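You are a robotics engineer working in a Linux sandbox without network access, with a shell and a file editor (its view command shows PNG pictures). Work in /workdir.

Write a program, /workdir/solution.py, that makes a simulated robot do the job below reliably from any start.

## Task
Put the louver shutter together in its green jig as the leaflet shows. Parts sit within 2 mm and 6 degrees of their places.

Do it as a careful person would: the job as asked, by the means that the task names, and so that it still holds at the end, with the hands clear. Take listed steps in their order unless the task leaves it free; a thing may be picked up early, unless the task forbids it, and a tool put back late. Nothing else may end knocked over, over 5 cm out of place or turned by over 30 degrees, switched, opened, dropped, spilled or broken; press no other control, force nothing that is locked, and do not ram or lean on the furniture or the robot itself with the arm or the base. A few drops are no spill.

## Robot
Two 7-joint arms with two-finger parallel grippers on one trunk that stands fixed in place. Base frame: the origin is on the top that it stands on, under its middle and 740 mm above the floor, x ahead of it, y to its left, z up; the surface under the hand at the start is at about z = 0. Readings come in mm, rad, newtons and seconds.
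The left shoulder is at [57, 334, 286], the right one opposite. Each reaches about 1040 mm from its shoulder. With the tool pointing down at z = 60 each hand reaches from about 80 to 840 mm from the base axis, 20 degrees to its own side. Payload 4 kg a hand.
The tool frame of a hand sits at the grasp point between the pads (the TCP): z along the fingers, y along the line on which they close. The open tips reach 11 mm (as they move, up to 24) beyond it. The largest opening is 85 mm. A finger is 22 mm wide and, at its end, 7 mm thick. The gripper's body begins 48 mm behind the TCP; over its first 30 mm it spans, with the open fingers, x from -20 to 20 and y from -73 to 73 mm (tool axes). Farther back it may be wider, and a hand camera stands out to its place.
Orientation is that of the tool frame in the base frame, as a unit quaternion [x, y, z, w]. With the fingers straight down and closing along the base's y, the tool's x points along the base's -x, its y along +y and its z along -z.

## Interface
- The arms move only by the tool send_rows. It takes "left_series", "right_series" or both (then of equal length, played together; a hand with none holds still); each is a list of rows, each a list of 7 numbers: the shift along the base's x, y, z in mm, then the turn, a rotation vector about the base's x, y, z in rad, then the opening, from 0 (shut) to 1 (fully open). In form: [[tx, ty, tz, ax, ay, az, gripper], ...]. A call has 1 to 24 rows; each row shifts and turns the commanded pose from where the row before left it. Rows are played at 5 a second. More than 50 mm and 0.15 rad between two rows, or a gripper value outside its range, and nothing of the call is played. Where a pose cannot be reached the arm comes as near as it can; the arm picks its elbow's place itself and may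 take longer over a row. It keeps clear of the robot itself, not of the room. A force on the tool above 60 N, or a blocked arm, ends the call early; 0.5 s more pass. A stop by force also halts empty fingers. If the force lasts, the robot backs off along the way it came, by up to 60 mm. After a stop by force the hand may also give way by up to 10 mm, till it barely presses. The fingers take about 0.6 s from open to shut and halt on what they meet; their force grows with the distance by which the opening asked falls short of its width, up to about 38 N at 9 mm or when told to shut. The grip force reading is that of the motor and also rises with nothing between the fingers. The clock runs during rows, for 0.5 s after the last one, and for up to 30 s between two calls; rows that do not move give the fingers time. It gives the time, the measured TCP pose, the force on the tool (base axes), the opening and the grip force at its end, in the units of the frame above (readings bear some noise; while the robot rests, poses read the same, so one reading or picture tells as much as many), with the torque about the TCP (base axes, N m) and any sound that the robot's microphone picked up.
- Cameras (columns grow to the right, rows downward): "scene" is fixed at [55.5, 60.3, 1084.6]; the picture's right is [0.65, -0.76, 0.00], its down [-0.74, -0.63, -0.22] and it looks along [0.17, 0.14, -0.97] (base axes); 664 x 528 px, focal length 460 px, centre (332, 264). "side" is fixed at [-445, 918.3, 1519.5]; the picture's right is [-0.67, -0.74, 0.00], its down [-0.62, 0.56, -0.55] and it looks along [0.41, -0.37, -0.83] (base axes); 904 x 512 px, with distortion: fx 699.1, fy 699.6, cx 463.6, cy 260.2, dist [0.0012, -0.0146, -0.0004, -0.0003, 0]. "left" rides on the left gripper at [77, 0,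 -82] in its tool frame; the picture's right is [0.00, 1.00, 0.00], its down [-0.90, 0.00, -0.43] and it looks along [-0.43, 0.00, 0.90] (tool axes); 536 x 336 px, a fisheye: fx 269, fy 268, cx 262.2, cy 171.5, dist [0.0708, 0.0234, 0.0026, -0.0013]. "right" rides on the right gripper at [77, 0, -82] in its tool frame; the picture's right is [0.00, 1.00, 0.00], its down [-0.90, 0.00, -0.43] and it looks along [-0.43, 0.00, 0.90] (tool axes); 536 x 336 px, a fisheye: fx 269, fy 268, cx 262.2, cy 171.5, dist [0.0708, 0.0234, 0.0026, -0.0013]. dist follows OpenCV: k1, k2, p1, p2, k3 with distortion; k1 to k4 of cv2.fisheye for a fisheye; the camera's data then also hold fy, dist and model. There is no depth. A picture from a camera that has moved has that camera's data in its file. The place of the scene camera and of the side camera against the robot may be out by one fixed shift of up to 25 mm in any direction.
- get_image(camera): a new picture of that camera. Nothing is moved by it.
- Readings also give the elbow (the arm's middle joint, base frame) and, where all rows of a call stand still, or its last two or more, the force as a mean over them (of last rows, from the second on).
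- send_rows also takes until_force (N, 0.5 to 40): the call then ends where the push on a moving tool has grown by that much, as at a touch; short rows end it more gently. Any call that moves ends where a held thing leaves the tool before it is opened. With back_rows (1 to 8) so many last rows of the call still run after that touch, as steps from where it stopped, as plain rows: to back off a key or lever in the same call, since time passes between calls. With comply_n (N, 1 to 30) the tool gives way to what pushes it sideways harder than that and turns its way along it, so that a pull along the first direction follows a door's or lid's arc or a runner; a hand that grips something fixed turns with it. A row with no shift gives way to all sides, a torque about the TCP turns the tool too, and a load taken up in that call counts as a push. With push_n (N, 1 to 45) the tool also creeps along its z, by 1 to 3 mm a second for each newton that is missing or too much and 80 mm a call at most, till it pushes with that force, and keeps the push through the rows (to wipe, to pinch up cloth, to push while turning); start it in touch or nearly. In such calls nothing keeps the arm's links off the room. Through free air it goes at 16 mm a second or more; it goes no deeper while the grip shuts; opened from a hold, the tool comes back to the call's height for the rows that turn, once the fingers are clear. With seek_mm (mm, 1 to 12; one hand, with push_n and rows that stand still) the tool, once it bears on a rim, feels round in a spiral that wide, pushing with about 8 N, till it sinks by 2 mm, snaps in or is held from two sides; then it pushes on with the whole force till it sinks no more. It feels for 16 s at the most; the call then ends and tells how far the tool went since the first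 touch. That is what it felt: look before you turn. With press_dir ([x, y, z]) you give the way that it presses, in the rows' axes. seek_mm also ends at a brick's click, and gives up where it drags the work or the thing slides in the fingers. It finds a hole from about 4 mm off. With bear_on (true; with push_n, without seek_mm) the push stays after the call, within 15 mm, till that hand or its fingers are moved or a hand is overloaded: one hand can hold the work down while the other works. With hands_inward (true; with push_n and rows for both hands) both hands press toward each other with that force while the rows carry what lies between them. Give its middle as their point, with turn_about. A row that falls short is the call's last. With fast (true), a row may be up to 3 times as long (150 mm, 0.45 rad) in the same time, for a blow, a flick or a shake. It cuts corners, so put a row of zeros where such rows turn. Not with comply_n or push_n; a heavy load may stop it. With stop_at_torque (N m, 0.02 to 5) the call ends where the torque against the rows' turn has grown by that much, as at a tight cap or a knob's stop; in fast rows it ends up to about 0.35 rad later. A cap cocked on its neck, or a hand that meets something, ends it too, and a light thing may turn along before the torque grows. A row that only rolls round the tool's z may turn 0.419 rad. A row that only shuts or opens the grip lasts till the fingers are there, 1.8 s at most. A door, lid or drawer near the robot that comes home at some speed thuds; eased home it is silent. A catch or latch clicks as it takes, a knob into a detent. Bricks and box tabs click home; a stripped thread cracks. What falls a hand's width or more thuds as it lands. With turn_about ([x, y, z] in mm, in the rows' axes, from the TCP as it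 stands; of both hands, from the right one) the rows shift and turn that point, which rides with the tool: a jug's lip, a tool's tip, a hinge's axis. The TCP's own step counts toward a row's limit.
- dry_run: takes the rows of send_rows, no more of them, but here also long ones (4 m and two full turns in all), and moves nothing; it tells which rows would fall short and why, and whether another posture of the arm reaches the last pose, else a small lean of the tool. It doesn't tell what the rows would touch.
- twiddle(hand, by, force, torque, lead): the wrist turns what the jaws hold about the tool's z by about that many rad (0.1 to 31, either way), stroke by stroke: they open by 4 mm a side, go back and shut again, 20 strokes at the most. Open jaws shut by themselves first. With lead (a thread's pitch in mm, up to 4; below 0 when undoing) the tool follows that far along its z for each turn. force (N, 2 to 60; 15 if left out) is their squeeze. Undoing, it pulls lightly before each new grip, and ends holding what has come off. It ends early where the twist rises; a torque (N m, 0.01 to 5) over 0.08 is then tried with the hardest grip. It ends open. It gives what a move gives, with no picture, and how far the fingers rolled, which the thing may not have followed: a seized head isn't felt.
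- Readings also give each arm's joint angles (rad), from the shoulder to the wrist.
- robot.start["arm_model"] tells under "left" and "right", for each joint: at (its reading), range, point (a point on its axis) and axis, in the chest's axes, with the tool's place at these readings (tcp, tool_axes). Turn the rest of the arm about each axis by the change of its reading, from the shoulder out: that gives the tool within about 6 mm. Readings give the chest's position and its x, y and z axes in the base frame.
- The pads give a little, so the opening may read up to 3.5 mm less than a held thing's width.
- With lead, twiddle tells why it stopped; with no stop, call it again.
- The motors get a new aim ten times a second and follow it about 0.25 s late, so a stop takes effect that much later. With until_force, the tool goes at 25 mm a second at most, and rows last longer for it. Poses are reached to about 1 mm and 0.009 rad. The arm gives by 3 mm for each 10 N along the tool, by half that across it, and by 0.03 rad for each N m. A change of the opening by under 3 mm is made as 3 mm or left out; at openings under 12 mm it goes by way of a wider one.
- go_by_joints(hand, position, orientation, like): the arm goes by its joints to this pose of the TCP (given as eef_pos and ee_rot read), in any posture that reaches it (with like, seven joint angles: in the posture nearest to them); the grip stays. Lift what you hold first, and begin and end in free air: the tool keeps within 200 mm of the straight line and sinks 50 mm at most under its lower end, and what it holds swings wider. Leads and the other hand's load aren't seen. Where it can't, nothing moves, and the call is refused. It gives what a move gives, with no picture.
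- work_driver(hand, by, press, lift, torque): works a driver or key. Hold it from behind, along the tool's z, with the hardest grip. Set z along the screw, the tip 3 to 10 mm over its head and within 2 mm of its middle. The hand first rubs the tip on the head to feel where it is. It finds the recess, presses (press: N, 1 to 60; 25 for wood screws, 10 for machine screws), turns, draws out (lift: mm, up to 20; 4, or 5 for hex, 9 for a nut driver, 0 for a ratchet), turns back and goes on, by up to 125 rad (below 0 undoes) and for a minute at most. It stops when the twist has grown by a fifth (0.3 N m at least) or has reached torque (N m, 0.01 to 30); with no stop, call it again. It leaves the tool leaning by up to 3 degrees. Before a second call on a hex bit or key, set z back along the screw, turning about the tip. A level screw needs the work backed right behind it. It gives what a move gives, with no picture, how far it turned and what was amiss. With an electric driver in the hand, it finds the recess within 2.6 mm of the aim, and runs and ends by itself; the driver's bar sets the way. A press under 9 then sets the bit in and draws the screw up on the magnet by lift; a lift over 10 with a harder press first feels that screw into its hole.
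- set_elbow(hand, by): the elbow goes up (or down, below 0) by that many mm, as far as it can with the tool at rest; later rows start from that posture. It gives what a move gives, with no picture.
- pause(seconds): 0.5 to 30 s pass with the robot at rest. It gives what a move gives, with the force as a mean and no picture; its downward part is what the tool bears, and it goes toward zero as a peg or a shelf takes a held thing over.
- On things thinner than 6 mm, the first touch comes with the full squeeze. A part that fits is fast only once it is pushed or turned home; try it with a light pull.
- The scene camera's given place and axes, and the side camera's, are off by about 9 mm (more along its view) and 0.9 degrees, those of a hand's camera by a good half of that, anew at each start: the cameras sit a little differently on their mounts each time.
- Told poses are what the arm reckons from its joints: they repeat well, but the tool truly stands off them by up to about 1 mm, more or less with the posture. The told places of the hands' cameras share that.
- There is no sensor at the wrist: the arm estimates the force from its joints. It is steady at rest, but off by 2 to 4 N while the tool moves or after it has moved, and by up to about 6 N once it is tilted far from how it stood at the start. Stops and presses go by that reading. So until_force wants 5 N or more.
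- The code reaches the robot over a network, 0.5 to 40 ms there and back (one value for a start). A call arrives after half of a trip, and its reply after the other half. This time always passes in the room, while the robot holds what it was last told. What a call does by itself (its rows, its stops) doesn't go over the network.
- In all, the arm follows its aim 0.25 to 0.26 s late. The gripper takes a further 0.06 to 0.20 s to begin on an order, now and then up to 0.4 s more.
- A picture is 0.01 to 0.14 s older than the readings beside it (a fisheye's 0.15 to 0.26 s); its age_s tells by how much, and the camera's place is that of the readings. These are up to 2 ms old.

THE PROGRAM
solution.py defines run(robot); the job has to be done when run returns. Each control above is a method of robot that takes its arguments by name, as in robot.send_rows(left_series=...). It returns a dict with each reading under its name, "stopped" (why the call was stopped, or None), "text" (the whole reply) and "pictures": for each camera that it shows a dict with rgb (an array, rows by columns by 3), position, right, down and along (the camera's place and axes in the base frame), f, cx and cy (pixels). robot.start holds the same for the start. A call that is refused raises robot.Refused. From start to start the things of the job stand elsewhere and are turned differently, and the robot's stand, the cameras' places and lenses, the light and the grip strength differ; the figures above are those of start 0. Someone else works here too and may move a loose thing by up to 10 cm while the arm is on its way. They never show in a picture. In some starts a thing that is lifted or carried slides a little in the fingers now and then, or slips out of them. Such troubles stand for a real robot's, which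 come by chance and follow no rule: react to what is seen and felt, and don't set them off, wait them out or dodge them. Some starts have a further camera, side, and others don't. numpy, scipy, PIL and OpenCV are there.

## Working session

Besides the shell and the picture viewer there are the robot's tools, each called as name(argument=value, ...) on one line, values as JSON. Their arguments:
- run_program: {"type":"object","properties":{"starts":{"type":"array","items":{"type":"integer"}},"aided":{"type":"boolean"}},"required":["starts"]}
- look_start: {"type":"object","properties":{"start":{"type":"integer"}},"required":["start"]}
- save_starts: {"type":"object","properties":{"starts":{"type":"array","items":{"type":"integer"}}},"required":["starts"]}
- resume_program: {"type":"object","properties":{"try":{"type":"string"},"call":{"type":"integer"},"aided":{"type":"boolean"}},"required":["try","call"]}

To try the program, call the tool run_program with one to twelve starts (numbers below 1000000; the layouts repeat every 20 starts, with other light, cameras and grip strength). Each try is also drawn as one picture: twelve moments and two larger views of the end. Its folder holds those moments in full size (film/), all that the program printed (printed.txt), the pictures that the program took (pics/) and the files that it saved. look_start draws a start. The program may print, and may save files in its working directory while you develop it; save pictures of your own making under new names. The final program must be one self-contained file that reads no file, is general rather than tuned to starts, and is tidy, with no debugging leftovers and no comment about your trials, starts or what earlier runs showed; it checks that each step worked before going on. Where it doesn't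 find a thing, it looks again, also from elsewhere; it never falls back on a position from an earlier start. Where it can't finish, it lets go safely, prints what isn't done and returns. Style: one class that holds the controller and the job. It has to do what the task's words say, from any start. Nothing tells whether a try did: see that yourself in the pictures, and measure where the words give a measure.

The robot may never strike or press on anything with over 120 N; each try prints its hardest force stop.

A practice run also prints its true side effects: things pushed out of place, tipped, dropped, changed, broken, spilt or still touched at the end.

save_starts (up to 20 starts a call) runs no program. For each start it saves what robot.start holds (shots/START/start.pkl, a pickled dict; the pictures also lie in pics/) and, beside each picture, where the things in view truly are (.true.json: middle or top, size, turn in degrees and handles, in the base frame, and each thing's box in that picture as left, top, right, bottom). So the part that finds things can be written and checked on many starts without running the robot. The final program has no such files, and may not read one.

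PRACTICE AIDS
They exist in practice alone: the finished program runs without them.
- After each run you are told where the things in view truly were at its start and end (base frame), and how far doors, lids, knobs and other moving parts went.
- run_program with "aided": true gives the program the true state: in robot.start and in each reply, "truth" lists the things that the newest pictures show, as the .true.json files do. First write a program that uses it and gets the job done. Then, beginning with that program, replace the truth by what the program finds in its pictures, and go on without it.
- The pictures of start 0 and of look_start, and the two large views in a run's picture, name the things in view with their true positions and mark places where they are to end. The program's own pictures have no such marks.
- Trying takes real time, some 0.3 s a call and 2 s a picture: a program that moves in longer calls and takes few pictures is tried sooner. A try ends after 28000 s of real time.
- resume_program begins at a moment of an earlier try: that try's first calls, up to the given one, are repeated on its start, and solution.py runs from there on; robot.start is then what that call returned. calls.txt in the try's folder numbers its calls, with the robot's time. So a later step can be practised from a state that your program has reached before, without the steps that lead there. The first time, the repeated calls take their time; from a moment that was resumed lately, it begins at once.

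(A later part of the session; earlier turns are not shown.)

```bash
cd /workdir; sed -n 420,809p src/e_class.py
```

```text
                for push in itertools.chain.from_iterable(map(self.pushes, group)):
                    self.push_free(push)
                    raise RuntimeError(f"the {place.kind} had to be pushed free")
            if best:
                return best
        raise RuntimeError(f"there is no way to take hold of the {place.kind}")

    def ways_out(self, item):
        """Straight shifts that take a cornered part to where it can be gripped, the best first."""
        points, room = transform(item.pose, outline(item.kind)) + 2 * Z, solids(self.furniture([item]))
        least, ways = min(clearance(points, room), 0) - 1, []
        for length, angle in itertools.product(PUSH_LENGTHS, range(0, 360, 15)):
            step = length * (self.jig.pose @ spin(Z, angle))[:3, 0] * [1, 1, 0]
            if clearance(swept(points, step), room) > least:
                plans = self.picks(thing(item.kind, moved(item.pose, step)), self.any_grips(item.kind, 0), 8)
                ways += [(plan.cost + length / 25, step) for plan in plans[:1]]
        return [step for _, step in sorted(ways, key=lambda way: way[0])]

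    def pushes(self, item):
        """Ways for the shut fingers to shift a cornered part.

        They drag a part by its top. A peg is better pushed from behind, since from above it only rolls a short way.
        """
        fingers, own, room = gripper_skin(0.0), solids(bodies([item])), solids(self.furniture([item]))
        foot = np.r_[item.pose[:2, 3], transform(item.pose, outline(item.kind))[:, 2].min() + 2.5 + fingertip(0)]
        steps, rolls = self.ways_out(item), item.kind == "peg"
        strokes = [(foot, step, False) for step in steps if rolls]
        strokes += [(foot - rolls * step / 2, (1 + rolls) * step, True) for step in steps
                    if not rolls or np.linalg.norm(step) < 20]
        for (start, stroke, on_top), hand, yaw in itertools.product(strokes, HANDS, (90, -90, 0, 180)):
            facing = spin(Z, np.degrees(np.arctan2(stroke[1], stroke[0])) + yaw - 90 * on_top) @ DOWN
            outward, distance = (Z, 0) if on_top else (-unit(stroke), 3)
            tools = (shift(*start + n * outward) @ facing for n in itertools.count(3))
            tool = next(tool for tool in tools if clearance(transform(tool, fingers), own) > distance)
            reached = [moved(tool, share * stroke + rise * Z) for share in (0, 1) for rise in (0, 70)]
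            if effort(hand, reached).max() < np.inf and clearance(swept(transform(tool, fingers), stroke), room) > 1.5:
                yield Record(item=item, hand=hand, tool=tool, stroke=stroke, on_top=on_top)

    def free_spots(self, item, near):
        """Poses with room round the part, among the things on the table or in the empty jig; the nearest first."""
        table = Delaunay([known.pose[:2, 3] for known in self.things() if known.kind != "wall"])
        grounds = [shift(*point) for point in itertools.product(range(200, 560, 45), range(-540, 660, 45))
                   if table.find_simplex(point) >= 0]
        if item.kind in FRAME_KINDS:
            grounds += [self.jig.pose @ shift(x, y, JIG_PAD) for x in (-25, 25) for y in (-50, 0, 50)]
        grounds.sort(key=lambda ground: np.hypot(ground[0, 3] - 380, ground[1, 3] - near[1]))
        scene = solids(bodies([known for known in self.things() if known is not item]) + [(UPRIGHT, TRUNK)])
        points = skin(SHAPES[item.kind].boxes, 15)
        for ground, yaw, rest in itertools.product(grounds, range(0, 360, 30), PARTS[item.kind].rests):
            pose = ground @ spin(Z, yaw) @ rest
            if clearance(transform(pose, points) + 20 * Z, scene) > 19:
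                yield pose

    # ------------------------------------------------------------ handling a part

    def set_opening(self, hand, opening):
        self.opening[hand] = opening
        self.follow(hand, [self.tool(hand)] * 3)

    def trim(self, hand, goal):
        """Bring the tool as near to a close goal as the steps of the arm's aim allow."""
        for _ in range(4):
            miss = offset(self.tool(hand), goal) / AIM_STEP
            step = np.trunc(miss + 0.43 * np.sign(miss)) * AIM_STEP
            if not step.any():
                break
            end = moved(self.tool(hand), step[:3], step[3:])
            if not self.follow(hand, blend(self.tool(hand), end, stride=15) + [end]):
                raise RuntimeError(f"the {hand} hand fell short: {self.reading['stopped']}")

    def slide(self, hand, step, stride=14.0, **options):
        """Shift the tool along a straight line; tells whether it got all the way."""
        tool = self.tool(hand)
        return self.follow(hand, blend(tool, moved(tool, step), stride=stride), **options)

    def holds(self, hand, width):
        return max(width - 4.5, 1.2) < self.reading[hand + "_width"] < width + 2

    def grasp(self, hand, item, stance, reach, spread):
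        """Look at the part from that far short of the stance, then go in and shut the fingers on it."""
        grip = inverse(item.pose) @ stance.tool
        self.opening[hand] = min(stance.opening + 20, FULL_OPENING)
        self.travel(hand, moved(stance.tool, reach * stance.way))
        self.loose = [loose for loose in self.loose if loose is not item]
        view = self.picture(hand)
        fit([view], [item], self.things(), [spread], (10, 6, 3, 2))
        print('  look', round(evidence([view], item, self.things()), 2), pv(item.pose), 'moved', offset(spread.prior, item.pose)[:3].round(1), self.robot.true(item))  #dbg
        if evidence([view], item, self.things()) < 0.42:
            raise RuntimeError(f"the {item.kind} is not where it was")
        goal = item.pose @ grip
        self.opening[hand] = stance.opening
        self.trim(hand, moved(goal, reach * stance.way))
        self.slide(hand, (goal - self.tool(hand))[:3, 3] @ stance.way * stance.way, 5.0, until_force=10)
        if gap(self.tool(hand), goal)[0] < 3.5:
            self.set_opening(hand, 0.0)
            print('  gripped', self.reading[hand + '_width'], self.reading[hand + '_grip_force'], self.reading[hand + '_ft_force'], pv(inverse(goal) @ self.tool(hand)))  #dbg
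            if self.holds(hand, stance.width):
                item.grip, item.width = inverse(grip), stance.width
                self.held = {hand: item, other(hand): None}
                return
            self.set_opening(hand, stance.opening)
        self.slide(hand, reach * stance.way)
        raise RuntimeError(f"the fingers did not get the {item.kind}")

    def shifted_lengthwise(self, hand):
        """Whether the bar that was just gripped has been moved since the last look."""
        item, view = self.held[hand], self.picture(hand)
        item.pose = self.tool(hand) @ item.grip
        fit([view], [item], self.things(), [unknown(item, (2, 2, 1), 1)], (8, 4, 2))
        print('  cross', item.kind, round(cross_evidence(view, item, self.things()), 2), self.robot.true(item))  #dbg
        return cross_evidence(view, item, self.things()) < 0.45

    def pick(self, hand, item, stance):
        """Take hold of a part and lift it over the table's clutter."""
        lowest = transform(stance.tool, gripper_skin(stance.opening))[:, 2].min()
        reach = max(LOOK_HEIGHT - lowest, 30) / stance.way[2]
        spread = unknown(item, (3, 3, 0.5), (0.7, 0.7, 3)) if item.stray else resting(item, 3)
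        self.focus = item.pose[:3, 3]
        self.take_over(hand)
        self.grasp(hand, item, stance, reach, spread)
        if item.kind != "peg" and len(self.tried) < ATTEMPTS / 2 and self.shifted_lengthwise(hand):
            self.set_opening(hand, stance.opening)
            self.held[hand] = None
            self.slide(hand, reach * stance.way)
            raise RuntimeError(f"the {item.kind} was moved as the hand came down")
        if not self.slide(hand, (reach + 5) * stance.way):
            raise RuntimeError(f"the {item.kind} did not come up: {self.reading['stopped']}")

    def push_free(self, push):
        """Shift a part that no grip can take into the open, where it has to be found anew."""
        hand = push.hand
        print('  push', hand, pv(push.tool), push.stroke, push.on_top)  #dbg
        self.focus = push.item.pose[:3, 3]
        self.take_over(hand)
        self.opening[hand] = 0.0
        self.travel(hand, moved(push.tool, 60 * Z))
        self.trim(hand, moved(push.tool, 60 * Z))
        self.loose = [loose for loose in self.loose if loose is not push.item]
        arrived = self.slide(hand, -60 * Z, 5.0, until_force=8)
        if push.on_top:
            self.slide(hand, push.stroke, 3.0, push_n=7, until_force=20)
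        elif arrived:
            self.slide(hand, push.stroke, 4.0, until_force=12)
        self.slide(hand, 60 * Z)

    def hand_over(self, giver, meeting):
        """Pass the load to the other hand in the air."""
        item, taker = self.held[giver], other(giver)
        self.travel(giver, meeting.pose @ meeting.stances[giver].tool)
        self.measure_load(giver)
        item.pose = self.tool(giver) @ item.grip
        stance = meeting.stances[taker]
        self.grasp(taker, item, stance_at(item.pose @ stance.tool, stance.width), 40, unknown(item, 1.5, 1))
        self.set_opening(giver, meeting.stances[giver].opening)
        self.slide(giver, -60 * self.tool(giver)[:3, 2])
        self.take_over(taker)

    def put_down(self, hand, stance):
        """Lower the load till it touches, and leave it there."""
        item = self.held[hand]
        self.slide(hand, min(stance.tool[2, 3] + 20 - self.tool(hand)[2, 3], 0) * Z, 5.0, until_force=8)
        self.slide(hand, (stance.tool[2, 3] - 1.5 - self.tool(hand)[2, 3]) * Z, 2.0, until_force=8)
        self.set_opening(hand, stance.opening)
        item.pose, item.stray, self.held[hand] = stance.tool @ item.grip, False, None
        self.loose.append(item)
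        self.slide(hand, 50 * Z)

    def put_aside(self, hand, place):
        """Put the load on the free spot from which it can best go on to the place."""
        item, tool, scene = self.held[hand], self.tool(hand), solids(self.furniture())
        middle, endings, choices = (tool + self.jig.pose @ place.pose)[:3, 3] / 2, self.endings(place), []
        for spot in self.free_spots(item, middle):
            stance = best_stance(hand, spot @ PARTS[item.kind].alike @ inverse(item.grip), item.width, scene, bound=12)
            if stance:
                onward = [plan.cost for plan in self.picks(thing(item.kind, spot), endings)]
                choices.append((stance.cost + min(onward, default=WORST_PLAN), stance))
            if len(choices) == SPOTS_COMPARED:
                break
        for _, stance in sorted(choices, key=lambda choice: choice[0]):
            if self.route(hand, moved(stance.tool, 45 * Z)):
                print('  aside', pv(stance.tool @ item.grip), round(_, 1), len(choices))  #dbg
                self.travel(hand, moved(stance.tool, 45 * Z))
                return self.put_down(hand, stance)
        lowest = transform(tool @ item.grip, outline(item.kind))[:, 2].min()
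        self.put_down(hand, stance_at(moved(tool, -lowest * Z), item.width))

    def measure_load(self, hand):
        """Find how the part sits in the fingers."""
        item, view, tool = self.held[hand], self.picture(hand), self.tool(hand)
        if not self.holds(hand, item.width):
            raise RuntimeError(f"the {item.kind} slipped out of the hand")
        for scale in (1, 2.5):
            guesses = [tool @ shift(x * scale, 0, z * scale) @ spin(Y, pivot * scale) @ item.grip
                       for x, z in ((0, 0), (0, 4), (4, 0), (-4, 0)) for pivot in (0, -4, 4, -8, 8)]
            item.pose = guesses[0]
            play = (1, 0.5, 2.5) if item.kind == "peg" else (2, 1, 3)
            spread = unknown(item, np.multiply(play, (scale, 1, scale)), (1, 3 * scale, 1), tool[:3, :3])
            seen = self.measure(view, item, guesses, spread)
            print('  in hand', round(seen, 2), pv(inverse(item.grip) @ inverse(tool) @ item.pose), self.reading[hand + '_width'], self.robot.true(item))  #dbg
            if seen > 0.4:
                item.grip = inverse(tool) @ item.pose
                return

    def insert(self, hand, goal, grip, stages, force=12):
        """Lower the load toward the goal in stages; tells whether it got through them.

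        A stage shifts the load along the goal's x and y, turns it about y and z, and lowers it to a height.
        """
        def height():
            return (inverse(goal) @ self.tool(hand) @ grip)[2, 3]

        for x, y, tilt, yaw, low in stages:
            self.trim(hand, goal @ shift(x, y, height()) @ spin(Z, yaw) @ spin(Y, tilt) @ inverse(grip))
            before = pv(inverse(goal) @ self.tool(hand) @ grip)  #dbg
            self.slide(hand, (low - height()) * goal[:3, 2], 1.3, until_force=force)
            print('  insert', before, '->', pv(inverse(goal) @ self.tool(hand) @ grip), self.reading[hand + '_ft_force'])  #dbg
            if height() > max(low, 0) + 3.5:
                return False
        return True

    def insert_bar(self, hand, place, turn, low, end, nudge):
        """Lead a bar into its place with that end first, and look whether it followed the fingers."""
        item, kind, goal = self.held[hand], PARTS[place.kind], matching_pose(place, self.jig)
        stages = [(x * end + nudge, y, tilt * end, yaw * end, height) for x, y, tilt, yaw, height in kind.stages]
        if not self.insert(hand, goal, item.grip @ inverse(turn), stages + [(0, 0, 0, 0, low or -1.5)]):
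            return False
        self.measure_load(hand)
        return misfit(item, self.tool(hand) @ item.grip, goal)[1] < (low + kind.entry) / 2

    def insert_peg(self, hand, place, turn, low, nudge):
        """Lead a peg into the rail's hole and then, drawing the rail along, into the stile's."""
        grip, step = self.held[hand].grip @ inverse(turn), nudge * unit(self.tool(hand)[:3, 0] * [1, 1, 0])
        in_stile, in_rail = (moved(matching_pose(place, self.jig, [joint]), step) for joint in place.joints)
        return (self.insert(hand, in_rail, grip, PARTS["peg"].stages, PEG_FORCE)
                and self.insert(hand, in_stile, grip, [(0, 0, 0, 0, low)], PEG_FORCE))

    def seat(self, hand, place):
        """Put the load into its place and let it go; tells False if this grip does not serve for that."""
        item, kind, goal = self.held[hand], PARTS[place.kind], matching_pose(place, self.jig)
        tools = goal @ kind.alike @ inverse(item.grip)
        tools = tools[tools[:, :3, 2] @ goal[:3, 2] < -0.7]
        stance = best_stance(hand, tools, item.width, solids(self.furniture()), kind.shortfalls)
        if not stance:
            return False
        way, low, turn = goal[:3, 2], stance.shortfall, inverse(goal) @ stance.tool @ item.grip
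        aside = 11 * (item.kind == "peg") * stance.tool[:3, 1]
        hover = moved(stance.tool, (kind.entry + kind.hover) * way + aside)
        if not self.route(hand, hover):
            return False
        self.travel(hand, hover)
        watched = np.sign((inverse(goal) @ stance.tool @ CAMERA)[0, 3])
        for end, nudge in ((watched, 0), (-watched, 0), (watched, 1.2), (-watched, -1.2)):
            self.measure_load(hand)
            if (self.insert_peg(hand, place, turn, low, nudge) if item.kind == "peg"
                    else self.insert_bar(hand, place, turn, low, end, nudge)):
                break
            self.slide(hand, (hover - self.tool(hand))[:3, 3] @ way * way)
            self.slide(hand, aside)
        else:
            raise RuntimeError("it does not go in")
        goal = matching_pose(place, self.jig)
        if not low:
            error = (goal + self.jig.pose @ place.pose) / 2 - self.tool(hand) @ item.grip
            self.trim(hand, moved(self.tool(hand), error[:3, 3] * [1, 1, 0]))
            print('  centred', error[:2, 3].round(1), ((goal + self.jig.pose @ place.pose) / 2 - self.tool(hand) @ item.grip)[:2, 3].round(1), (goal - self.jig.pose @ place.pose)[:2, 3].round(1), self.reading[hand + '_ft_force'])  #dbg
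        self.set_opening(hand, stance.opening)
        item.pose, item.stray = goal @ turn, False
        self.held[hand], place.item = None, item
        self.slide(hand, (45 - low) * way)
        return True

    def station_over(self, hand, height):
        """A pose of the tool at that height over where it is, as upright as arm and room allow."""
        tool, scene = moved(self.tool(hand), (height - self.tool(hand)[2, 3]) * Z), self.obstacles(hand)
        for pose in (upright(tool, share) for share in (1, 0.75, 0.5, 0.25)):
            if effort(hand, pose) < np.inf and clearance(transform(pose, gripper_skin(self.opening[hand])), scene) > 6:
                return pose
        return tool

    def inspect(self, hand, place):
        """Look at a seated part; tells how far it is to the side of its place and over it."""
        item, goal = place.item, matching_pose(place, self.jig)
        self.travel(hand, self.station_over(hand, 100))
        item.pose = moved(item.pose, goal[:3, 3] - item.pose[:3, 3])
        guesses = [moved(item.pose, rise * goal[:3, 2]) for rise in np.arange(0, PARTS[place.kind].entry, 2.5)]
        seen = self.measure(self.picture(hand), item, guesses, unknown(item, (1, 1, 8), (1, 1, 1), goal[:3, :3]))
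        print('  confirm', round(seen, 2), pv(inverse(self.jig.pose @ place.pose) @ nearest_alike(item, self.jig.pose @ place.pose)), np.round(misfit(item, item.pose, goal), 1), self.robot.true(item))  #dbg
        return misfit(item, item.pose, goal) if seen > 0.45 else (np.inf, np.inf)

    def press(self, hand, place, height):
        """Push home with the shut fingers a part that stands that high; tells how high it is felt to end."""
        goal, half = matching_pose(place, self.jig), SHAPES[place.kind].boxes[:, 1].max(0)
        top = transform(goal, (half[2] + height / 2) * Z)
        top[2] = goal[2, 3] + np.abs(goal[2, :3]) @ half
        tool = self.station_over(hand, 100)
        tips = transform(tool, gripper_skin(0.0))
        tool = moved(tool, top - tips[tips[:, 2] < tips[:, 2].min() + 1].mean(0))
        self.opening[hand] = 0.0
        self.travel(hand, moved(tool, (height + 8) * Z))
        self.trim(hand, moved(tool, (height + 8) * Z))
        self.slide(hand, -(height + 8 + 10) * Z, 1.5, until_force=PRESS_FORCE)
        felt = self.tool(hand)[2, 3] - tool[2, 3]
        print('  press', round(felt, 1), self.reading[hand + '_ft_force'], self.robot.true(place.item))  #dbg
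        self.slide(hand, 30 * Z)
        return felt

    def off_centre(self, item, place):
        """Whether the part's middle is too far from its place in the jig."""
        return np.hypot(*(item.pose - self.jig.pose @ place.pose)[:2, 3]) > PARTS[place.kind].leeway

    def confirm(self, hand, place):
        """Make sure that a part which was let go is home; pegs are a push fit."""
        if place.kind == "peg":
            aside, height = 0, abs(self.press(hand, place, FRAME_HEIGHT / 2 - PEG_FOOT))
        else:
            aside, height = self.inspect(hand, place)
            if aside < 4 and 3 < height < PARTS[place.kind].entry - 4:
                height = 2 * abs(self.press(hand, place, height))
                aside, seen = self.inspect(hand, place)
                height = min(height, seen)
        if aside > 4 or height > 3 or self.off_centre(place.item, place):
            place.item = None
            raise RuntimeError("it is not in its place")

    # ------------------------------------------------------------ the job

    def bring(self, place):
        """Take a part to the place, with a new grip on the way if no one grip serves at both ends."""
        for _ in range(4):
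            t0 = _time.process_time()  #dbg
            plan = self.plan(place)
            print(place.name, 'call', self.robot.n, plan.hand, 'cost %.1f %.1f' % (plan.cost, plan.stance.cost), 'grip', pv(inverse(plan.item.pose) @ plan.stance.tool), plan.stance.opening, 'MEET ' + pv(plan.meeting.pose) + pv(plan.meeting.stances[other(plan.hand)].tool) if plan.meeting else '', 'cpu %.1f' % (_time.process_time() - t0))  #dbg
            self.tried.append(plan)
            self.pick(plan.hand, plan.item, plan.stance)
            if plan.meeting:
                self.hand_over(plan.hand, plan.meeting)
            if self.seat(self.active, place):
                return self.confirm(self.active, place)
            self.measure_load(self.active)
            self.put_aside(self.active, place)
        raise RuntimeError("there is no way to bring it")

    def free_hands(self, place):
        """Put down what is held, and lift the hands clear of the work."""
        for hand, item in self.held.items():
            if item:
                self.set_opening(hand, 0.0)
                if not self.holds(hand, item.width):
                    self.held[hand] = None
        for hand in sorted(HANDS, key=lambda hand: bool(self.held[hand])):
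            if self.held[hand]:
                self.take_over(hand)
            self.rise(hand, 100)
            if self.held[hand]:
                self.measure_load(hand)
                self.put_aside(hand, place)

    def fill(self, place):
        """Get a part into the place; after a mishap, take stock where it happened and try again."""
        self.tried, self.focus = [], matching_pose(place, self.jig)[:3, 3]
        for attempt in range(ATTEMPTS):
            try:
                if attempt:
                    self.free_hands(place)
                    self.search(place)
                return None if place.item else self.bring(place)
            except (RuntimeError, self.robot.Refused) as trouble:
                print(f"{place.name}: {trouble}")
                self.robot.mishap(self)  #dbg
        raise RuntimeError(f"{place.name} could not be put in")

    def run(self):
        """Fill the places in the leaflet's order, take the hands away and tell how it went."""
        place = self.places[0]
        try:
            self.survey()
            for place in self.places:
                if place.item: continue  #dbg
                self.robot.checkpoint(self)  #dbg
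                self.fill(place)
        except (RuntimeError, self.robot.Refused) as trouble:
            print(f"Giving up: {trouble}.")
        try:
            self.free_hands(place)
            for hand in HANDS:
                self.park(hand)
        except (RuntimeError, self.robot.Refused) as trouble:
            print(f"The hands are not parked: {trouble}.")
        empty = [place.name for place in self.places if not place.item]
        print("Not done: " + ", ".join(empty) if empty else "The shutter is together.")
```

```bash
cd /workdir; cat src/b_vision.py; cat src/dev.py; cat src/z_run.py; cat build.py
```

```text
# ---------------------------------------------------------------- measuring in pictures

def make_view(picture, mount, screens):
    """A hand camera's picture; `screens` are the robot's own bodies in front of it."""
    told = shift(*picture["position"])
    axes = np.c_[picture["right"], picture["down"], picture["along"]]
    told[:3, :3] = Rotation.from_matrix(axes).as_matrix()
    view = Record(rgb=picture["rgb"].astype(np.float32), told=told, mount=mount,
                  drift=Record(pose=np.eye(4)), masks={}, screens=screens, dist=list(picture["dist"]),
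                  focal=np.array([picture["f"], picture["fy"]]),
                  centre=np.array([picture["cx"], picture["cy"]]))
    mask_screens(view)
    return view


def camera(view):
    """The told pose of the camera, corrected for its mount and for the arm's error at that picture."""
    return view.told @ view.mount.pose @ view.drift.pose


def fisheye(view, angles):
    return angles * np.polyval(view.dist[::-1] + [1], angles ** 2)


def project(view, points):
    """The pixels at which points of the base frame appear."""
    local = transform(inverse(camera(view)), points)
    radius = np.hypot(local[..., 0], local[..., 1]) + 1e-9
    angles = np.minimum(np.arctan2(radius, local[..., 2]), 1.5)
    return local[..., :2] * (fisheye(view, angles) / radius)[..., None] * view.focal + view.centre


def sight_ends(view, step):
    """For a grid of every so many pixels, the points where their lines of sight meet the table."""
    height, width = view.rgb.shape[:2]
    pixels = np.stack(np.meshgrid(np.arange(0, width, step), np.arange(0, height, step)), -1)
    flat = (pixels + (step - 1) / 2 - view.centre) / view.focal
    table = np.linspace(0, 1.5, 60)
    angles = np.interp(np.linalg.norm(flat, axis=2, keepdims=True), fisheye(view, table), table)
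    rays = np.dstack([unit(flat) * np.sin(angles), np.cos(angles)]) @ camera(view)[:3, :3].T
    eye = camera(view)[:3, 3]
    return eye + rays * (eye[2] / np.maximum(-rays[..., 2:], 0.2))


def mask_screens(view):
    """Note in the view which pixels show the room, and not one of its screens."""
    ends = sight_ends(view, 4)
    view.blockers = solids(view.screens)
    covered = hidden(camera(view)[:3, 3], ends.reshape(-1, 3), view.blockers, grow=2.0).reshape(ends.shape[:2])
    view.clear = cv2.resize((~covered).astype(np.float32), view.rgb.shape[1::-1])
    view.clear[:3] = view.clear[-3:] = view.clear[:, :3] = view.clear[:, -3:] = 0


def sample(image, pixels):
    """Values of the image at a grid of pixels; zero outside."""
    return cv2.remap(image, pixels.astype(np.float32), None, cv2.INTER_LINEAR)


def visible_edges(view, item, scene):
    """Edge samples of the thing that the view shows apart from their neighbours."""
    eye = camera(view)[:3, 3]
    own_eye = transform(inverse(item.pose), eye)
    edges = peg_outline(own_eye) if item.kind == "peg" else SHAPES[item.kind].edges
    sight = own_eye - edges[:, :3]
    distance = np.linalg.norm(sight, axis=1, keepdims=True)
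    facing = (edges[:, 6:12].reshape(-1, 2, 3) @ sight[..., None])[..., 0] / distance
    breadth = facing * edges[:, 12:14] * view.focal[0] / distance
    blurred_crease = (facing.min(1) > 0) & (breadth.min(1) < 3)
    points = transform(item.pose, edges[:, :3])
    pixels = project(view, points)
    usable = (facing.max(1) > 0.12) & ~blurred_crease
    usable &= ((pixels > 3) & (pixels < np.array(view.clear.shape[::-1]) - 4)).all(1)
    usable[usable] = ~hidden(eye, points[usable], scene)
    doubtful = usable & (sample(view.clear, pixels[None])[0] < 0.99)
    usable[doubtful] = ~hidden(eye, points[doubtful], view.blockers, grow=1.0)
    return edges[usable]


def top_face(item):
    """The one of the thing's own axes that points up most."""
    up = item.pose[2, :3]
    return np.sign(up) * (np.arange(3) == np.abs(up).argmax())


def tinted_face(item, edges):
    """A peg is darker or redder than all around it, a slat's top paler: that face's middle, edges and tints."""
    if item.kind == "peg":
        return item.pose[:3, 3], np.full(len(edges), True), np.array([[-0.18, -0.18, -0.18], [1.5, -1.5, 0]])
    normal = top_face(item)
    bounding = (edges[:, 6:12].reshape(-1, 2, 3) @ normal).max(1) > 0.9
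    return transform(item.pose, normal * SLAT[1]), bounding, np.array([[1, 1, -0.8]])


def match_edges(view, item, scene, reach):
    """For each visible edge sample, the picture's edge within `reach` pixels across it."""
    edges = visible_edges(view, item, scene)
    if len(edges) < 3:
        return None
    points = transform(item.pose, edges[:, :3])
    pixels = project(view, points)
    along = unit(project(view, points + 0.1 * edges[:, 3:6] @ item.pose[:3, :3].T) - pixels)
    across = along[:, ::-1] * [-1, 1]
    steps = np.arange(-reach - 3, reach + 3.01, 0.5)
    lines = pixels[:, None] + across[:, None] * steps[:, None]
    lines = np.clip([lines + side * along[:, None] for side in (-1.5, -0.5, 0.5, 1.5)],
                    0, np.array(view.rgb.shape[1::-1]) - 1)
    profiles = np.mean([sample(view.rgb, grid) for grid in lines], axis=0)
    gain = np.clip(140 / (profiles.mean((1, 2), keepdims=True) + 25), 0.9, 2.2)
    slopes = 2 * gain * gaussian_filter1d(profiles, 1.8, axis=1, order=1)
    light = slopes.mean(2)
    strength = np.sqrt(light ** 2 + 4 * ((slopes - light[..., None]) ** 2).sum(2))
    if item.kind in ("peg", "slat"):
        middle, bounding, tints = tinted_face(item, edges)
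        inward = ((project(view, middle) - pixels) * across).sum(1, keepdims=True)
        strength[bounding] = (slopes * np.sign(inward)[..., None] @ tints.T).max(2, initial=0)[bounding]
    peaks = (strength == maximum_filter(strength, (1, 3))) & (np.abs(steps) <= reach)
    best = (peaks * strength ** 0.5 * np.exp(-(steps / reach) ** 2)).argmax(1).clip(1, len(steps) - 2)
    rows = np.arange(len(edges))
    before, peak, after = (strength[rows, best + k] for k in (-1, 0, 1))
    bend = np.minimum(before - 2 * peak + after, -1e-6)
    error = steps[best] + np.clip(0.25 * (before - after) / bend, -0.5, 0.5)
    weights = np.where(peaks[rows, best] & (peak > 4), np.minimum(peak / 10, 1), 0)
    if item.kind == "peg":  # Blur makes so thin a thing look thinner or thicker all round.
        side = np.sign(inward[:, 0])
        error -= side * np.clip(weights @ (side * error) / (weights.sum() + 1), -0.6, 0.6)
    return Record(view=view, item=item, points=edges[:, :3], tangents=edges[:, 3:6], across=across, error=error,
                  pixels=pixels + error[:, None] * across, weights=weights)


def match_all(views, items, others, reach):
    """The matches of each item in each view; the items and the others may hide edges."""
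    matches = []
    for item in items:
        screens = {screen.key: screen for screen in items + others if screen is not item or item.kind != "peg"}
        scene = solids(bodies(screens.values()))
        matches += [match_edges(view, item, scene, reach) for view in views]
    return [match for match in matches if match]


def unknown(owner, shifts, turns, axes=np.eye(3)):
    """A pose to be fitted, with its spread (mm and degrees) along the given axes."""
    both = np.kron(np.eye(2), axes)
    spread = np.r_[np.ones(3) * shifts, np.radians(np.ones(3) * turns)]
    return Record(owner=owner, prior=owner.pose, precision=both @ np.diag(spread ** -2) @ both.T)


def sensitivity(match, unknowns):
    """Errors of the matched samples in pixels, and their change with each unknown."""
    view, item = match.view, match.item
    points = transform(item.pose, match.points)
    probes = project(view, points + 0.01 * np.vstack([np.zeros(3), np.eye(3)])[:, None])
    errors = ((probes - match.pixels) * match.across).sum(2)
    slope = (errors[1:] - errors[0]).T / 0.01
    pose = camera(view)
    by_item = np.c_[slope, np.cross(points - item.pose[:3, 3], slope)]
    by_camera = -np.c_[slope @ pose[:3, :3], np.cross(points - pose[:3, 3], slope) @ pose[:3, :3]]
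    columns = [by_item * (u.owner is item) + by_camera * (u.owner is view.mount or u.owner is view.drift)
               for u in unknowns]
    return errors[0], np.hstack(columns)


def fit(views, items, others, unknowns, reaches):
    """Adjust the unknown poses till the edges of the items lie on those of the pictures."""
    for reach in reaches:
        matches = match_all(views, items, others, reach)
        for _ in range(3):
            normal = block_diag(*[u.precision for u in unknowns])
            pull = np.concatenate([u.precision @ offset(u.owner.pose, u.prior) for u in unknowns])
            for match in matches:
                errors, change = sensitivity(match, unknowns)
                weighted = change.T * match.weights / (1 + (4 * errors / reach) ** 2)
                normal += weighted @ change
                pull -= weighted @ errors
            for u, step in zip(unknowns, np.linalg.solve(normal, pull).reshape(-1, 6)):
                u.owner.pose = moved(u.owner.pose, step[:3], step[3:])


def agreement(match):
    """How well the picture confirms each sample, from 0 to 1."""
    return match.weights * np.exp(-(match.error / 1.2) ** 2)


def evidence(views, item, others):
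    """The share of the thing's visible edges that the pictures confirm."""
    votes = [agreement(match) for match in match_all(views, [item], others, 2)]
    return sum(vote.sum() for vote in votes) / (sum(len(vote) for vote in votes) + 5)


def cross_evidence(view, item, others):
    """The same for the edges that tell where a bar is along its length; a half where there are none."""
    votes = [agreement(match)[np.abs(match.tangents[:, 0]) < 0.9] for match in match_all([view], [item], others, 2)]
    return (sum(vote.sum() for vote in votes) + 3) / (sum(len(vote) for vote in votes) + 6)


def best_fit(view, spread, others, guesses, reaches):
    """Fit the owner of the unknown from each guessed pose and keep the best confirmed result."""
    item, results = spread.owner, []
    for item.pose in guesses:
        fit([view], [item], others, [spread], reaches)
        change = offset(spread.prior, item.pose)
        results.append((evidence([view], item, others) - 0.05 * np.sqrt(change @ spread.precision @ change), item.pose))
    item.pose = max(results, key=lambda result: result[0])[1]


# ======== development harness (not part of the final file)
import pickle as _pickle, time as _time, traceback as _tb


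import builtins as _b
_log = open('log.txt', 'w')


def print(*a):
    _b.print(*a, file=_log, flush=True)
    if not (str(a[0]).startswith(('  ', 'MISHAP')) or 'call' in a[1:2] or a[0] == 'jig' or 'injected' in str(a[0])): _b.print(*[str(x)[:1500 if 'Trace' in str(x) else 100] for x in a])


class _Recorder:
    def __init__(s, robot):
        s._r = robot; s.start = robot.start; s.Refused = robot.Refused; s.n = 0; s.t0 = _time.time(); s.truth = None
        s._f = open('replies.pkl', 'wb'); s._dump('start', {}, robot.start)

    def _dump(s, name, kw, r):
        if isinstance(r, dict):
            r = dict(r)
            r['pictures'] = {k: dict(p, rgb=cv2.imencode('.png', p['rgb'])[1]) for k, p in (r.get('pictures') or {}).items() if k in HANDS}
        _pickle.dump((name, kw, r), s._f); s._f.flush()

    def true(s, item):
        near = [t for t in getattr(s, 'truth', None) or [] if item.kind.split()[-1] in t['name']]
        if not near: return ''
        t = min(near, key=lambda t: np.linalg.norm(item.pose[:3, 3] - t['centre']))
        d = np.array(t['centre']) - item.pose[:3, 3] + (item.kind == 'hinge stile') * 2.75 * item.pose[:3, 1]
        return 'true-est %s tilt %s' % ((d @ item.pose[:3, :3]).round(1), t['tilt']) if np.linalg.norm(d) < 25 else ''

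    def checkpoint(s, job):
        _pickle.dump({k: v for k, v in vars(job).items() if k not in ('robot', 'reading', 'follow', 'grasp')}, open('state_%03d.pkl' % s.n, 'wb'))

    def mishap(s, job):
        s.checkpoint(job); kinds = set(job.missing()) | {i.kind for i in job.held.values() if i}
        print('MISHAP at call', s.n, job.active, pv(job.tool(job.active)), kinds)

    def __getattr__(s, name):
        f = getattr(s._r, name)
        def call(**kw):
            try:
                r = f(**kw)
            except s.Refused as e:
                s._dump(name, kw, 'REFUSED ' + str(e)); print('REFUSED', name, e); raise
            s.n += 1; s._dump(name, kw, r); s.truth = r.get('truth')
            if r.get('stopped'): print('   [%d]' % s.n, r['stopped'][:90])
            return r
        return call


def run(robot):
    rec = _Recorder(robot)
    if 'RESUME' in globals():
        job = ShutterAssembly.__new__(ShutterAssembly)
        vars(job).update({'tried': [], 'losses': {}, 'focus': None, **_pickle.load(open(RESUME, 'rb'))}, robot=rec, reading=robot.start)
        rec.n = int(RESUME.split('_')[-1][:-4])
        if 'left_eef_pos' not in job.reading:
            job.reading = rec.pause(seconds=0.5)
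    else:
        job = ShutterAssembly(rec)
    try:
        experiment(job) if 'experiment' in globals() else job.run()
    except Exception:
        print(_tb.format_exc())
    print('calls', rec.n, 'real', round(_time.time() - rec.t0), 'cpu', round(_time.process_time()), 'robot t', job.reading['t'])


def run(robot):
    ShutterAssembly(robot).run()
import sys,glob
parts=sorted(glob.glob('/workdir/src/[a-y]_*.py'))
args=sys.argv[1:]
if args[:1]==['final']:
    text=''.join(open(p).read() for p in parts+['/workdir/src/z_run.py'])
    text=''.join(l for l in text.splitlines(True) if not l.rstrip().endswith('#dbg'))
else:
    text=''.join(open(p).read() for p in parts+['/workdir/src/dev.py']+[a for a in args if a.endswith('.py')])
    for a in args:
        if a.endswith('.pkl'): text+='\nRESUME = %r\n'%glob.glob('/workdir/runs/'+a)[0]
open('/workdir/solution.py','w').write(text)
```

```bash
cd /workdir; cat src/a_geometry.py
```

```text
"""Assemble the louver shutter in its jig.

The hand cameras are calibrated on the jig, every part is located by fitting its
edges to the pictures, and each is measured again in the hand before it is seated.
Lengths are in mm and angles in degrees unless a name says otherwise; a pose is a
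4 x 4 matrix.
"""
import functools
import heapq
import itertools
from collections import Counter
from types import SimpleNamespace as Record

import cv2
import numpy as np
from numpy.linalg import inv as inverse
from scipy.linalg import block_diag
from scipy.ndimage import gaussian_filter1d, label, maximum_filter
from scipy.spatial import ConvexHull, Delaunay
from scipy.spatial.distance import cdist
from scipy.spatial.transform import Rotation

X, Y, Z = np.eye(3)
UPRIGHT = np.eye(4)


# ---------------------------------------------------------------- poses and solids

def shift(x=0.0, y=0.0, z=0.0):
    pose = np.eye(4)
    pose[:3, 3] = x, y, z
    return pose


def spin(axis, degrees):
    pose = np.eye(4)
    pose[:3, :3] = Rotation.from_rotvec(np.radians(degrees) * axis).as_matrix()
    return pose


def transform(pose, points):
    return points @ pose[:3, :3].T + pose[:3, 3]


def moved(pose, step, turn=None):
    """The pose shifted, and turned about its own origin, along the base axes."""
    out = pose.copy()
    out[:3, 3] += step
    if turn is not None:
        out[:3, :3] = Rotation.from_rotvec(turn).as_matrix() @ pose[:3, :3]
    return out


def offset(start, end):
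    """Shift (mm) and rotation vector (rad) along the base axes from one pose to another."""
    turn = Rotation.from_matrix(end[:3, :3] @ start[:3, :3].T).as_rotvec()
    return np.r_[end[:3, 3] - start[:3, 3], turn]


def gap(start, end):
    """Distance and angle between two poses."""
    step = offset(start, end)
    return np.linalg.norm(step[:3]), np.degrees(np.linalg.norm(step[3:]))


def wrap(degrees):
    return (degrees + 180.0) % 360.0 - 180.0


def unit(vectors):
    return vectors / (np.linalg.norm(vectors, axis=-1, keepdims=True) + 1e-12)


def blend(start, end, yaw=0.0, stride=35.0):
    """Poses from start (left out) to end, turning by about `yaw` round the vertical."""
    rest = offset(moved(start, 0, np.radians(yaw) * Z), end)
    tilt = spin(Z, -yaw)[:3, :3] @ rest[3:]
    angle = abs(np.radians(yaw)) + np.linalg.norm(tilt)
    count = int(np.ceil(max(np.linalg.norm(rest[:3]) / stride, angle / 0.13, 1)))
    shares = np.arange(1, count + 1)[:, None] / count
    turns = Rotation.from_rotvec(shares * np.radians(yaw) * Z) * Rotation.from_rotvec(shares * tilt)
    poses = np.tile(start, (count, 1, 1))
    poses[:, :3, :3] = turns.as_matrix() @ start[:3, :3]
    poses[:, :3, 3] += shares * rest[:3]
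    return list(poses)


def heading(start, end):
    """The shorter turn round the vertical from one pose to another."""
    turn = Rotation.from_matrix(end[:3, :3] @ start[:3, :3].T).as_quat()
    return wrap(2 * np.degrees(np.arctan2(turn[2], turn[3])))


def upright(tool, share=1.0):
    """The tool turned by that share of the way toward pointing straight down."""
    return moved(tool, 0, share * Rotation.align_vectors([-Z], [tool[:3, 2]])[0].as_rotvec())


def box(x0, x1, y0, y1, z0, z1):
    return np.sort([[x0, y0, z0], [x1, y1, z1]], axis=0).astype(float)


def block(length, width, z0, z1):
    """A box round the z axis."""
    return box(-length / 2, length / 2, -width / 2, width / 2, z0, z1)


def solids(pairs):
    """Axes, centres and half sizes of all boxes of (pose, boxes) pairs."""
    axes, centres, halves = [np.zeros((0, 3, 3))], [np.zeros((0, 3))], [np.zeros((0, 3))]
    for pose, boxes in pairs:
        axes.append(np.tile(pose[:3, :3], (len(boxes), 1, 1)))
        centres.append(transform(pose, boxes.mean(1)))
        halves.append((boxes[:, 1] - boxes[:, 0]) / 2)
    return np.concatenate(axes), np.concatenate(centres), np.concatenate(halves)


def distances(points, scene):
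    """Signed distance of each point from each box, as boxes by points."""
    axes, centres, halves = scene
    over = np.abs((points[None] - centres[:, None]) @ axes) - halves[:, None]
    return np.linalg.norm(np.maximum(over, 0), axis=2) + np.minimum(over.max(2), 0)


def clearance(points, scene, enough=30.0):
    """Least distance of the points from the boxes, counted up to `enough`."""
    axes, centres, halves = scene
    extent = (np.abs(axes) @ halves[..., None])[..., 0] + enough
    near = ((centres - extent < points.max(0)) & (centres + extent > points.min(0))).all(1)
    return distances(points, (axes[near], centres[near], halves[near])).min(initial=enough)


def swept(points, step):
    """The points at a dozen stages of a straight shift."""
    return (points + np.linspace(0, 1, 12)[:, None, None] * step).reshape(-1, 3)


def entries(eye, points, scene, grow):
    """At what share of the way from the eye to each point each box (grown by so much) is entered."""
    axes, centres, halves = scene
    origin = (eye - centres)[:, None] @ axes
    rays = (points - eye)[None] @ axes + 1e-9
    size = halves[:, None] + grow
    first, second = (-size - origin) / rays, (size - origin) / rays
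    enter, leave = np.minimum(first, second).max(2), np.maximum(first, second).min(2)
    return np.where((enter < leave) & (enter > 0), enter, np.inf)


def hidden(eye, points, scene, grow=-0.4):
    """Which points a box hides from the eye."""
    return (entries(eye, points, scene, grow) < 1).any(0)


def skin(boxes, spacing):
    """Points spread over the surfaces of the boxes."""
    points = []
    for low, high in boxes:
        ticks = [np.linspace(a, b, int(np.ceil((b - a) / spacing)) + 1) for a, b in zip(low, high)]
        grid = np.stack(np.meshgrid(*ticks), -1).reshape(-1, 3)
        points.append(grid[(np.isclose(grid, low) | np.isclose(grid, high)).any(1)])
    return np.concatenate(points)


# ---------------------------------------------------------------- shapes
# An edge sample is a row: point, tangent, the normals of both faces, their widths.

def line(start, end, normals=(Z, Z), widths=(99, 99), spacing=3.0):
    """Samples along a straight edge."""
    start, end = np.array(start, float), np.array(end, float)
    count = max(2, round(np.linalg.norm(end - start) / spacing))
    points = start + np.outer((np.arange(count) + 0.5) / count, end - start)
    return np.c_[points, np.tile(np.r_[unit(end - start), *normals, widths], (count, 1))]


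def ring(x, y, z, radius, normal=Z, count=14):
    """Samples round the rim of a hole."""
    angles = np.linspace(0, 2 * np.pi, count, endpoint=False)
    spokes = np.c_[np.cos(angles), np.sin(angles), 0 * angles]
    return np.c_[[x, y, z] + radius * spokes, np.cross(Z, spokes),
                 np.tile(np.r_[normal, normal, 99, 99], (len(angles), 1))]


def box_edges(boxes, count=None):
    """Samples of the edges that the union of the boxes shows; `count` on each, if given."""
    samples = []
    for low, high in boxes:
        middle, half = (low + high) / 2, (high - low) / 2
        for (i, j, k), a, b in itertools.product([(0, 1, 2), (1, 2, 0), (2, 0, 1)], (-1, 1), (-1, 1)):
            along, one, two = np.eye(3)[i], a * np.eye(3)[j], b * np.eye(3)[k]
            centre, reach = middle + one * half + two * half, along * (half[i] - 0.8)
            spacing = 2 * (half[i] - 0.8) / count if count else 3.0 if half[i] < 25 else 6.0
            samples.append(line(centre - reach, centre + reach, (one, two), (2 * half[k], 2 * half[j]), spacing))
    samples = np.concatenate(samples)
    scene = solids([(np.eye(4), np.array(boxes))])
    filled = sum(distances(samples[:, :3] + 0.2 * (a * samples[:, 6:9] + b * samples[:, 9:12]),
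                           scene).min(0) < 0 for a in (-1, 1) for b in (-1, 1))
    return samples[filled % 2 == 1]


def shape(boxes, edges=None, marks=()):
    """Boxes to keep clear of, and edge samples to look for."""
    edges = box_edges(boxes) if edges is None else edges
    return Record(boxes=np.array(boxes), edges=np.concatenate([edges, *marks]))


JIG_HEIGHT, JIG_PAD = 12.0, 4.0
FRAME_HEIGHT = 28.0
PEG_X, PEG_Y, PEG_FOOT = 78.0, 130.0, 3.0
PEG_LENGTH, PEG_RADIUS = 38.0, 4.85
SLOT_PITCH, SLOT_SLANT = 29.0, 40.0
SLAT = block(136.8, 5.85, -13, 13)
RACK_PITCH = 28.0
LEAFLET_SLANT = 30.0


def holes(x, low, high, radius):
    return [ring(end, 0, z, radius, normal) for end in (-x, x) for z, normal in ((low, -Z), (high, Z))]


def stile_shape(side):
    """A stile whose slots open toward side * y; the one with side = 1 bears the hinges."""
    boxes = [block(300, 34, -14, 0), block(219, 34, 0, 14)]
    edges = box_edges(boxes)
    in_mouth = np.abs((edges[:, 0] - 10 + SLOT_PITCH / 2) % SLOT_PITCH - SLOT_PITCH / 2) < 5.2
    edges = edges[~(in_mouth & (edges[:, 1] * side > 16.9) & (edges[:, 2] > 13.9))]
    marks = holes(PEG_Y, -14, 0, 4.9)
    slope, face, back = np.tan(np.radians(SLOT_SLANT)), 17 * side, 9 * side
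    for mouth in 10 + SLOT_PITCH * np.arange(-3, 4):
        marks.append(line((mouth - 3.5, back, 14), (mouth + 3.5, back, 14), spacing=2.5))
        for x in (mouth - 4.25, mouth + 4.25):
            marks.append(line((x, back + side, 14), (x, face - side, 14), spacing=2.0))
            marks.append(line((x - 2 * slope, face, 12), (x - 18 * slope, face, -4),
                              (side * Y, side * Y), spacing=5.0))
    if side > 0:
        hinges = [box(65 * end, 105 * end, -22.5, -17, 6.5, 12.5) for end in (-1, 1)]
        barrels = box_edges(hinges)
        marks.append(barrels[barrels[:, 1] < -18])
        boxes = boxes + hinges
    return shape(boxes, edges, marks)


def jig_shape():
    """The origin is on the plate's top; the hinge side lies toward -x."""
    boxes = [block(238, 344.3, -JIG_HEIGHT, 0), block(122.2, 201, 0, JIG_PAD - 1.6)]
    for a, b in itertools.product((-1, 1), repeat=2):
        boxes += [box(96 * a, 111 * a, 116 * b, 150.3 * b, 0, 9.6),
                  box(65.4 * a, 94.8 * a, 151.3 * b, 164.6 * b, 0, 9.6)]
    return shape(boxes, marks=[ring(0, 161.4 * end, 0, 4) for end in (-1, 1)])


def leaflet_shape():
    """The board runs up z from its lower edge; the stand and the space behind count as solid."""
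    corners = [(0, -210, 300), (0, -210, 0), (0, 210, 0), (0, 210, 300)]
    edges = [line(a, b, (-X, -X), spacing=10) for a, b in zip(corners, corners[1:])]
    return shape([box(0, 170, -210, 210, 0, 300)], np.concatenate(edges))


SHAPES = {
    "jig": jig_shape(),
    "jig plate": shape(jig_shape().boxes[:2]),
    "leaflet": leaflet_shape(),
    "wall": shape([box(190, 400, -1200, 1200, 0, 1200)]),
    "rack": shape([block(50, 215, 0, 9)] + [block(50, 20, 9, 18) + (0, RACK_PITCH * k, 0) for k in np.arange(-3.5, 4)]),
    "full rack": shape([block(50, 215, 0, 18)] + [SLAT + (0, RACK_PITCH * k, 22) for k in range(-3, 4)]),
    "peg block": shape([block(34, 160, 0, 20)], marks=[ring(0, y, 20, 5) for y in (-54, -18, 18, 54)]),
    "hinge stile": stile_shape(1),
    "plain stile": stile_shape(-1),
    "rail": shape([block(190, 40, 0, 14), block(121, 40, -14, 0)], marks=holes(PEG_X, 0, 14, 5.5)),
    "cover": shape([block(300, 34, -4.5, 4.5)], marks=holes(PEG_Y, -4.5, 4.5, 5.8)),
    "slat": shape([SLAT], box_edges([SLAT], 12)),
    "peg": shape([block(9, 9, -PEG_LENGTH / 2, PEG_LENGTH / 2)]),
}


def long_axis(kind):
    """From a part's middle to one of its ends."""
    half = SHAPES[kind].boxes[0, 1]
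    return half * (half == half.max())


def peg_outline(eye):
    """Edge samples of a chamfered peg's silhouette as seen from the eye (peg frame)."""
    half = PEG_LENGTH / 2
    rims = np.concatenate([ring(0, 0, end * z, radius, count=28)[:, :3] for end in (-1, 1)
                           for z, radius in ((half, PEG_RADIUS - 1.3), (half - 1.3, PEG_RADIUS))])
    sight = unit(eye)
    rims = transform(spin(Z, np.degrees(np.arctan2(sight[1], sight[0])) + 90), rims)
    across = unit(np.cross(sight, Z + 1e-3 * X))
    rays = rims - eye
    flat = rays @ np.c_[across, np.cross(sight, across)] / (rays @ sight)[:, None]
    hull = rims[ConvexHull(flat).vertices]
    sides = np.roll(hull, -1, 0) - hull
    counts = np.maximum(np.linalg.norm(sides, axis=1).round().astype(int), 1)
    shares = np.concatenate([(np.arange(count) + 0.5) / count for count in counts])
    hull, sides = np.repeat(hull, counts, 0), np.repeat(sides, counts, 0)
    return np.c_[hull + shares[:, None] * sides, unit(sides), np.tile(np.r_[sight, sight, 99, 99], (len(hull), 1))]


def thing(kind, pose):
    """A stray thing may lie anyhow; a held one has a grip (its pose in the tool frame) and a gripped width."""
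    return Record(key=object(), kind=kind, pose=pose, evidence=0.0, stray=False, grip=None, width=None)


def bodies(things):
    """The things as (pose, boxes) pairs."""
    return [(item.pose, SHAPES[item.kind].boxes) for item in things]


# ---------------------------------------------------------------- the robot's own shape

HANDS = ("left", "right")
SIDE = {"left": 1, "right": -1}
FULL_OPENING = 85.0
DOWN = spin(Y, 180)
CAMERA = shift(77, 0, -82)
BOXES_BEHIND_CAMERA = 5
ROLL_LIMIT = 160.0
AIM_STEP = np.repeat([0.9, np.radians(0.5)], 3)
TABLE = np.array([box(-400, 1200, -1200, 1200, -100, 0)])
UPPER_ARM, FOREARM, WRIST_TO_TCP = 420.8, 314.3, 310.0
TRUNK = np.array([box(-55, 55, -55, 55, 0, 70), box(-110, 80, -40, 40, 70, 120),
                  box(-70, 30, -28, 28, 120, 1000),
                  box(5, 112, 278, 382, 0, 500), box(5, 112, -382, -278, 0, 500)])


def other(hand):
    return HANDS[hand == "left"]


def shoulder(hand):
    return np.array([60.0, 330.0 * SIDE[hand], 286.0])


def fingertip(opening):
    """How far the fingertips reach beyond the TCP."""
    return np.sqrt(57 ** 2 - (opening / 2 - 5.5) ** 2) - 32.6


def gripper_boxes(opening):
    """Fingers (the first four boxes), links, body, camera and wrist in the tool frame."""
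    half, tip, spread = opening / 2, fingertip(opening), opening / FULL_OPENING
    fingers, links = [], []
    for side in (-1, 1):
        fingers += [box(-11, 11, side * half, side * (half + 7), tip - 38, tip),
                    box(-10, 10, side * (half + 7), side * (half + 13), tip - 38, tip - 5.5)]
        inner = np.linspace((half + 8, tip - 43), (13, -85), 5)
        outer = np.linspace((half + 25, tip - 50), (57 + 9 * spread, -63 - 24 * spread), 6)
        links += [box(-width, width, side * (y - 7), side * (y + 7), z - 7, z + 7)
                  for width, chain in ((19.5, inner), (13, outer)) for y, z in chain]
        links.append(box(-13, 13, side * (half + 7), side * (half + 24), tip - 54, tip - 40))
    body = [block(40, 50, -70, -48), block(40, 84, -105, -70), block(76, 76, -145, -103),
            box(-57, -33, -17, 17, -120, -84), box(35, 98, -15, 15, -122, -84),
            box(30, 82, -50, 50, -172, -138), block(80, 80, -350, -145)]
    return np.array(fingers + links + body)


def limb(start, end, radius):
    """A (pose, boxes) pair round a straight arm link."""
    pose = shift(*start)
    pose[:3, :3] = Rotation.align_vectors([unit(end - start)], [Z])[0].as_matrix()
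    return pose, np.array([block(2 * radius, 2 * radius, -radius, np.linalg.norm(end - start) + radius)])


def posture(hand, tools):
    """The arm with its elbow up at each tool pose: strain (above 1 beyond its limits), wrist roll, elbow height."""
    tools = np.reshape(tools, (-1, 4, 4))
    reach = tools[:, :3, 3] - WRIST_TO_TCP * tools[:, :3, 2] - shoulder(hand)
    span, line_up, outward = np.linalg.norm(reach, axis=1), unit(reach), unit(reach * [1, 1, 0])
    along = np.clip((span ** 2 + UPPER_ARM ** 2 - FOREARM ** 2) / (2 * span), 0, UPPER_ARM)[:, None]
    elbow = along * line_up + np.sqrt(UPPER_ARM ** 2 - along ** 2) * unit(Z - line_up[:, 2:] * line_up)
    forearm = unit(reach - elbow)
    x, y, z = np.einsum("ni,nij->jn", forearm, tools[:, :3, :3])
    tilt, bend, roll = np.degrees([np.arctan2((elbow * outward).sum(1), elbow[:, 2]), np.arccos(z), np.arctan2(-y, x)])
    twist = (np.cross(tools[:, :3, 2], forearm) * np.cross(Z, outward)).sum(1)
    strain = np.max([(330 - span) / 72, (span - 620) / 100, (24 - tilt) / 15,
                     (bend - 90) / 22, (38 - bend) / 20, 0.7 + 2 * twist], axis=0, initial=0)
    return Record(strain=strain, roll=roll, elbow=elbow[:, 2] + shoulder(hand)[2])


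import warnings; warnings.simplefilter('ignore')  #dbg
def pv(p): return '(%.1f %.1f %.1f | %.1f %.1f %.1f)' % (*p[:3, 3], *Rotation.from_matrix(p[:3, :3]).as_euler('xyz', degrees=True))  #dbg
```

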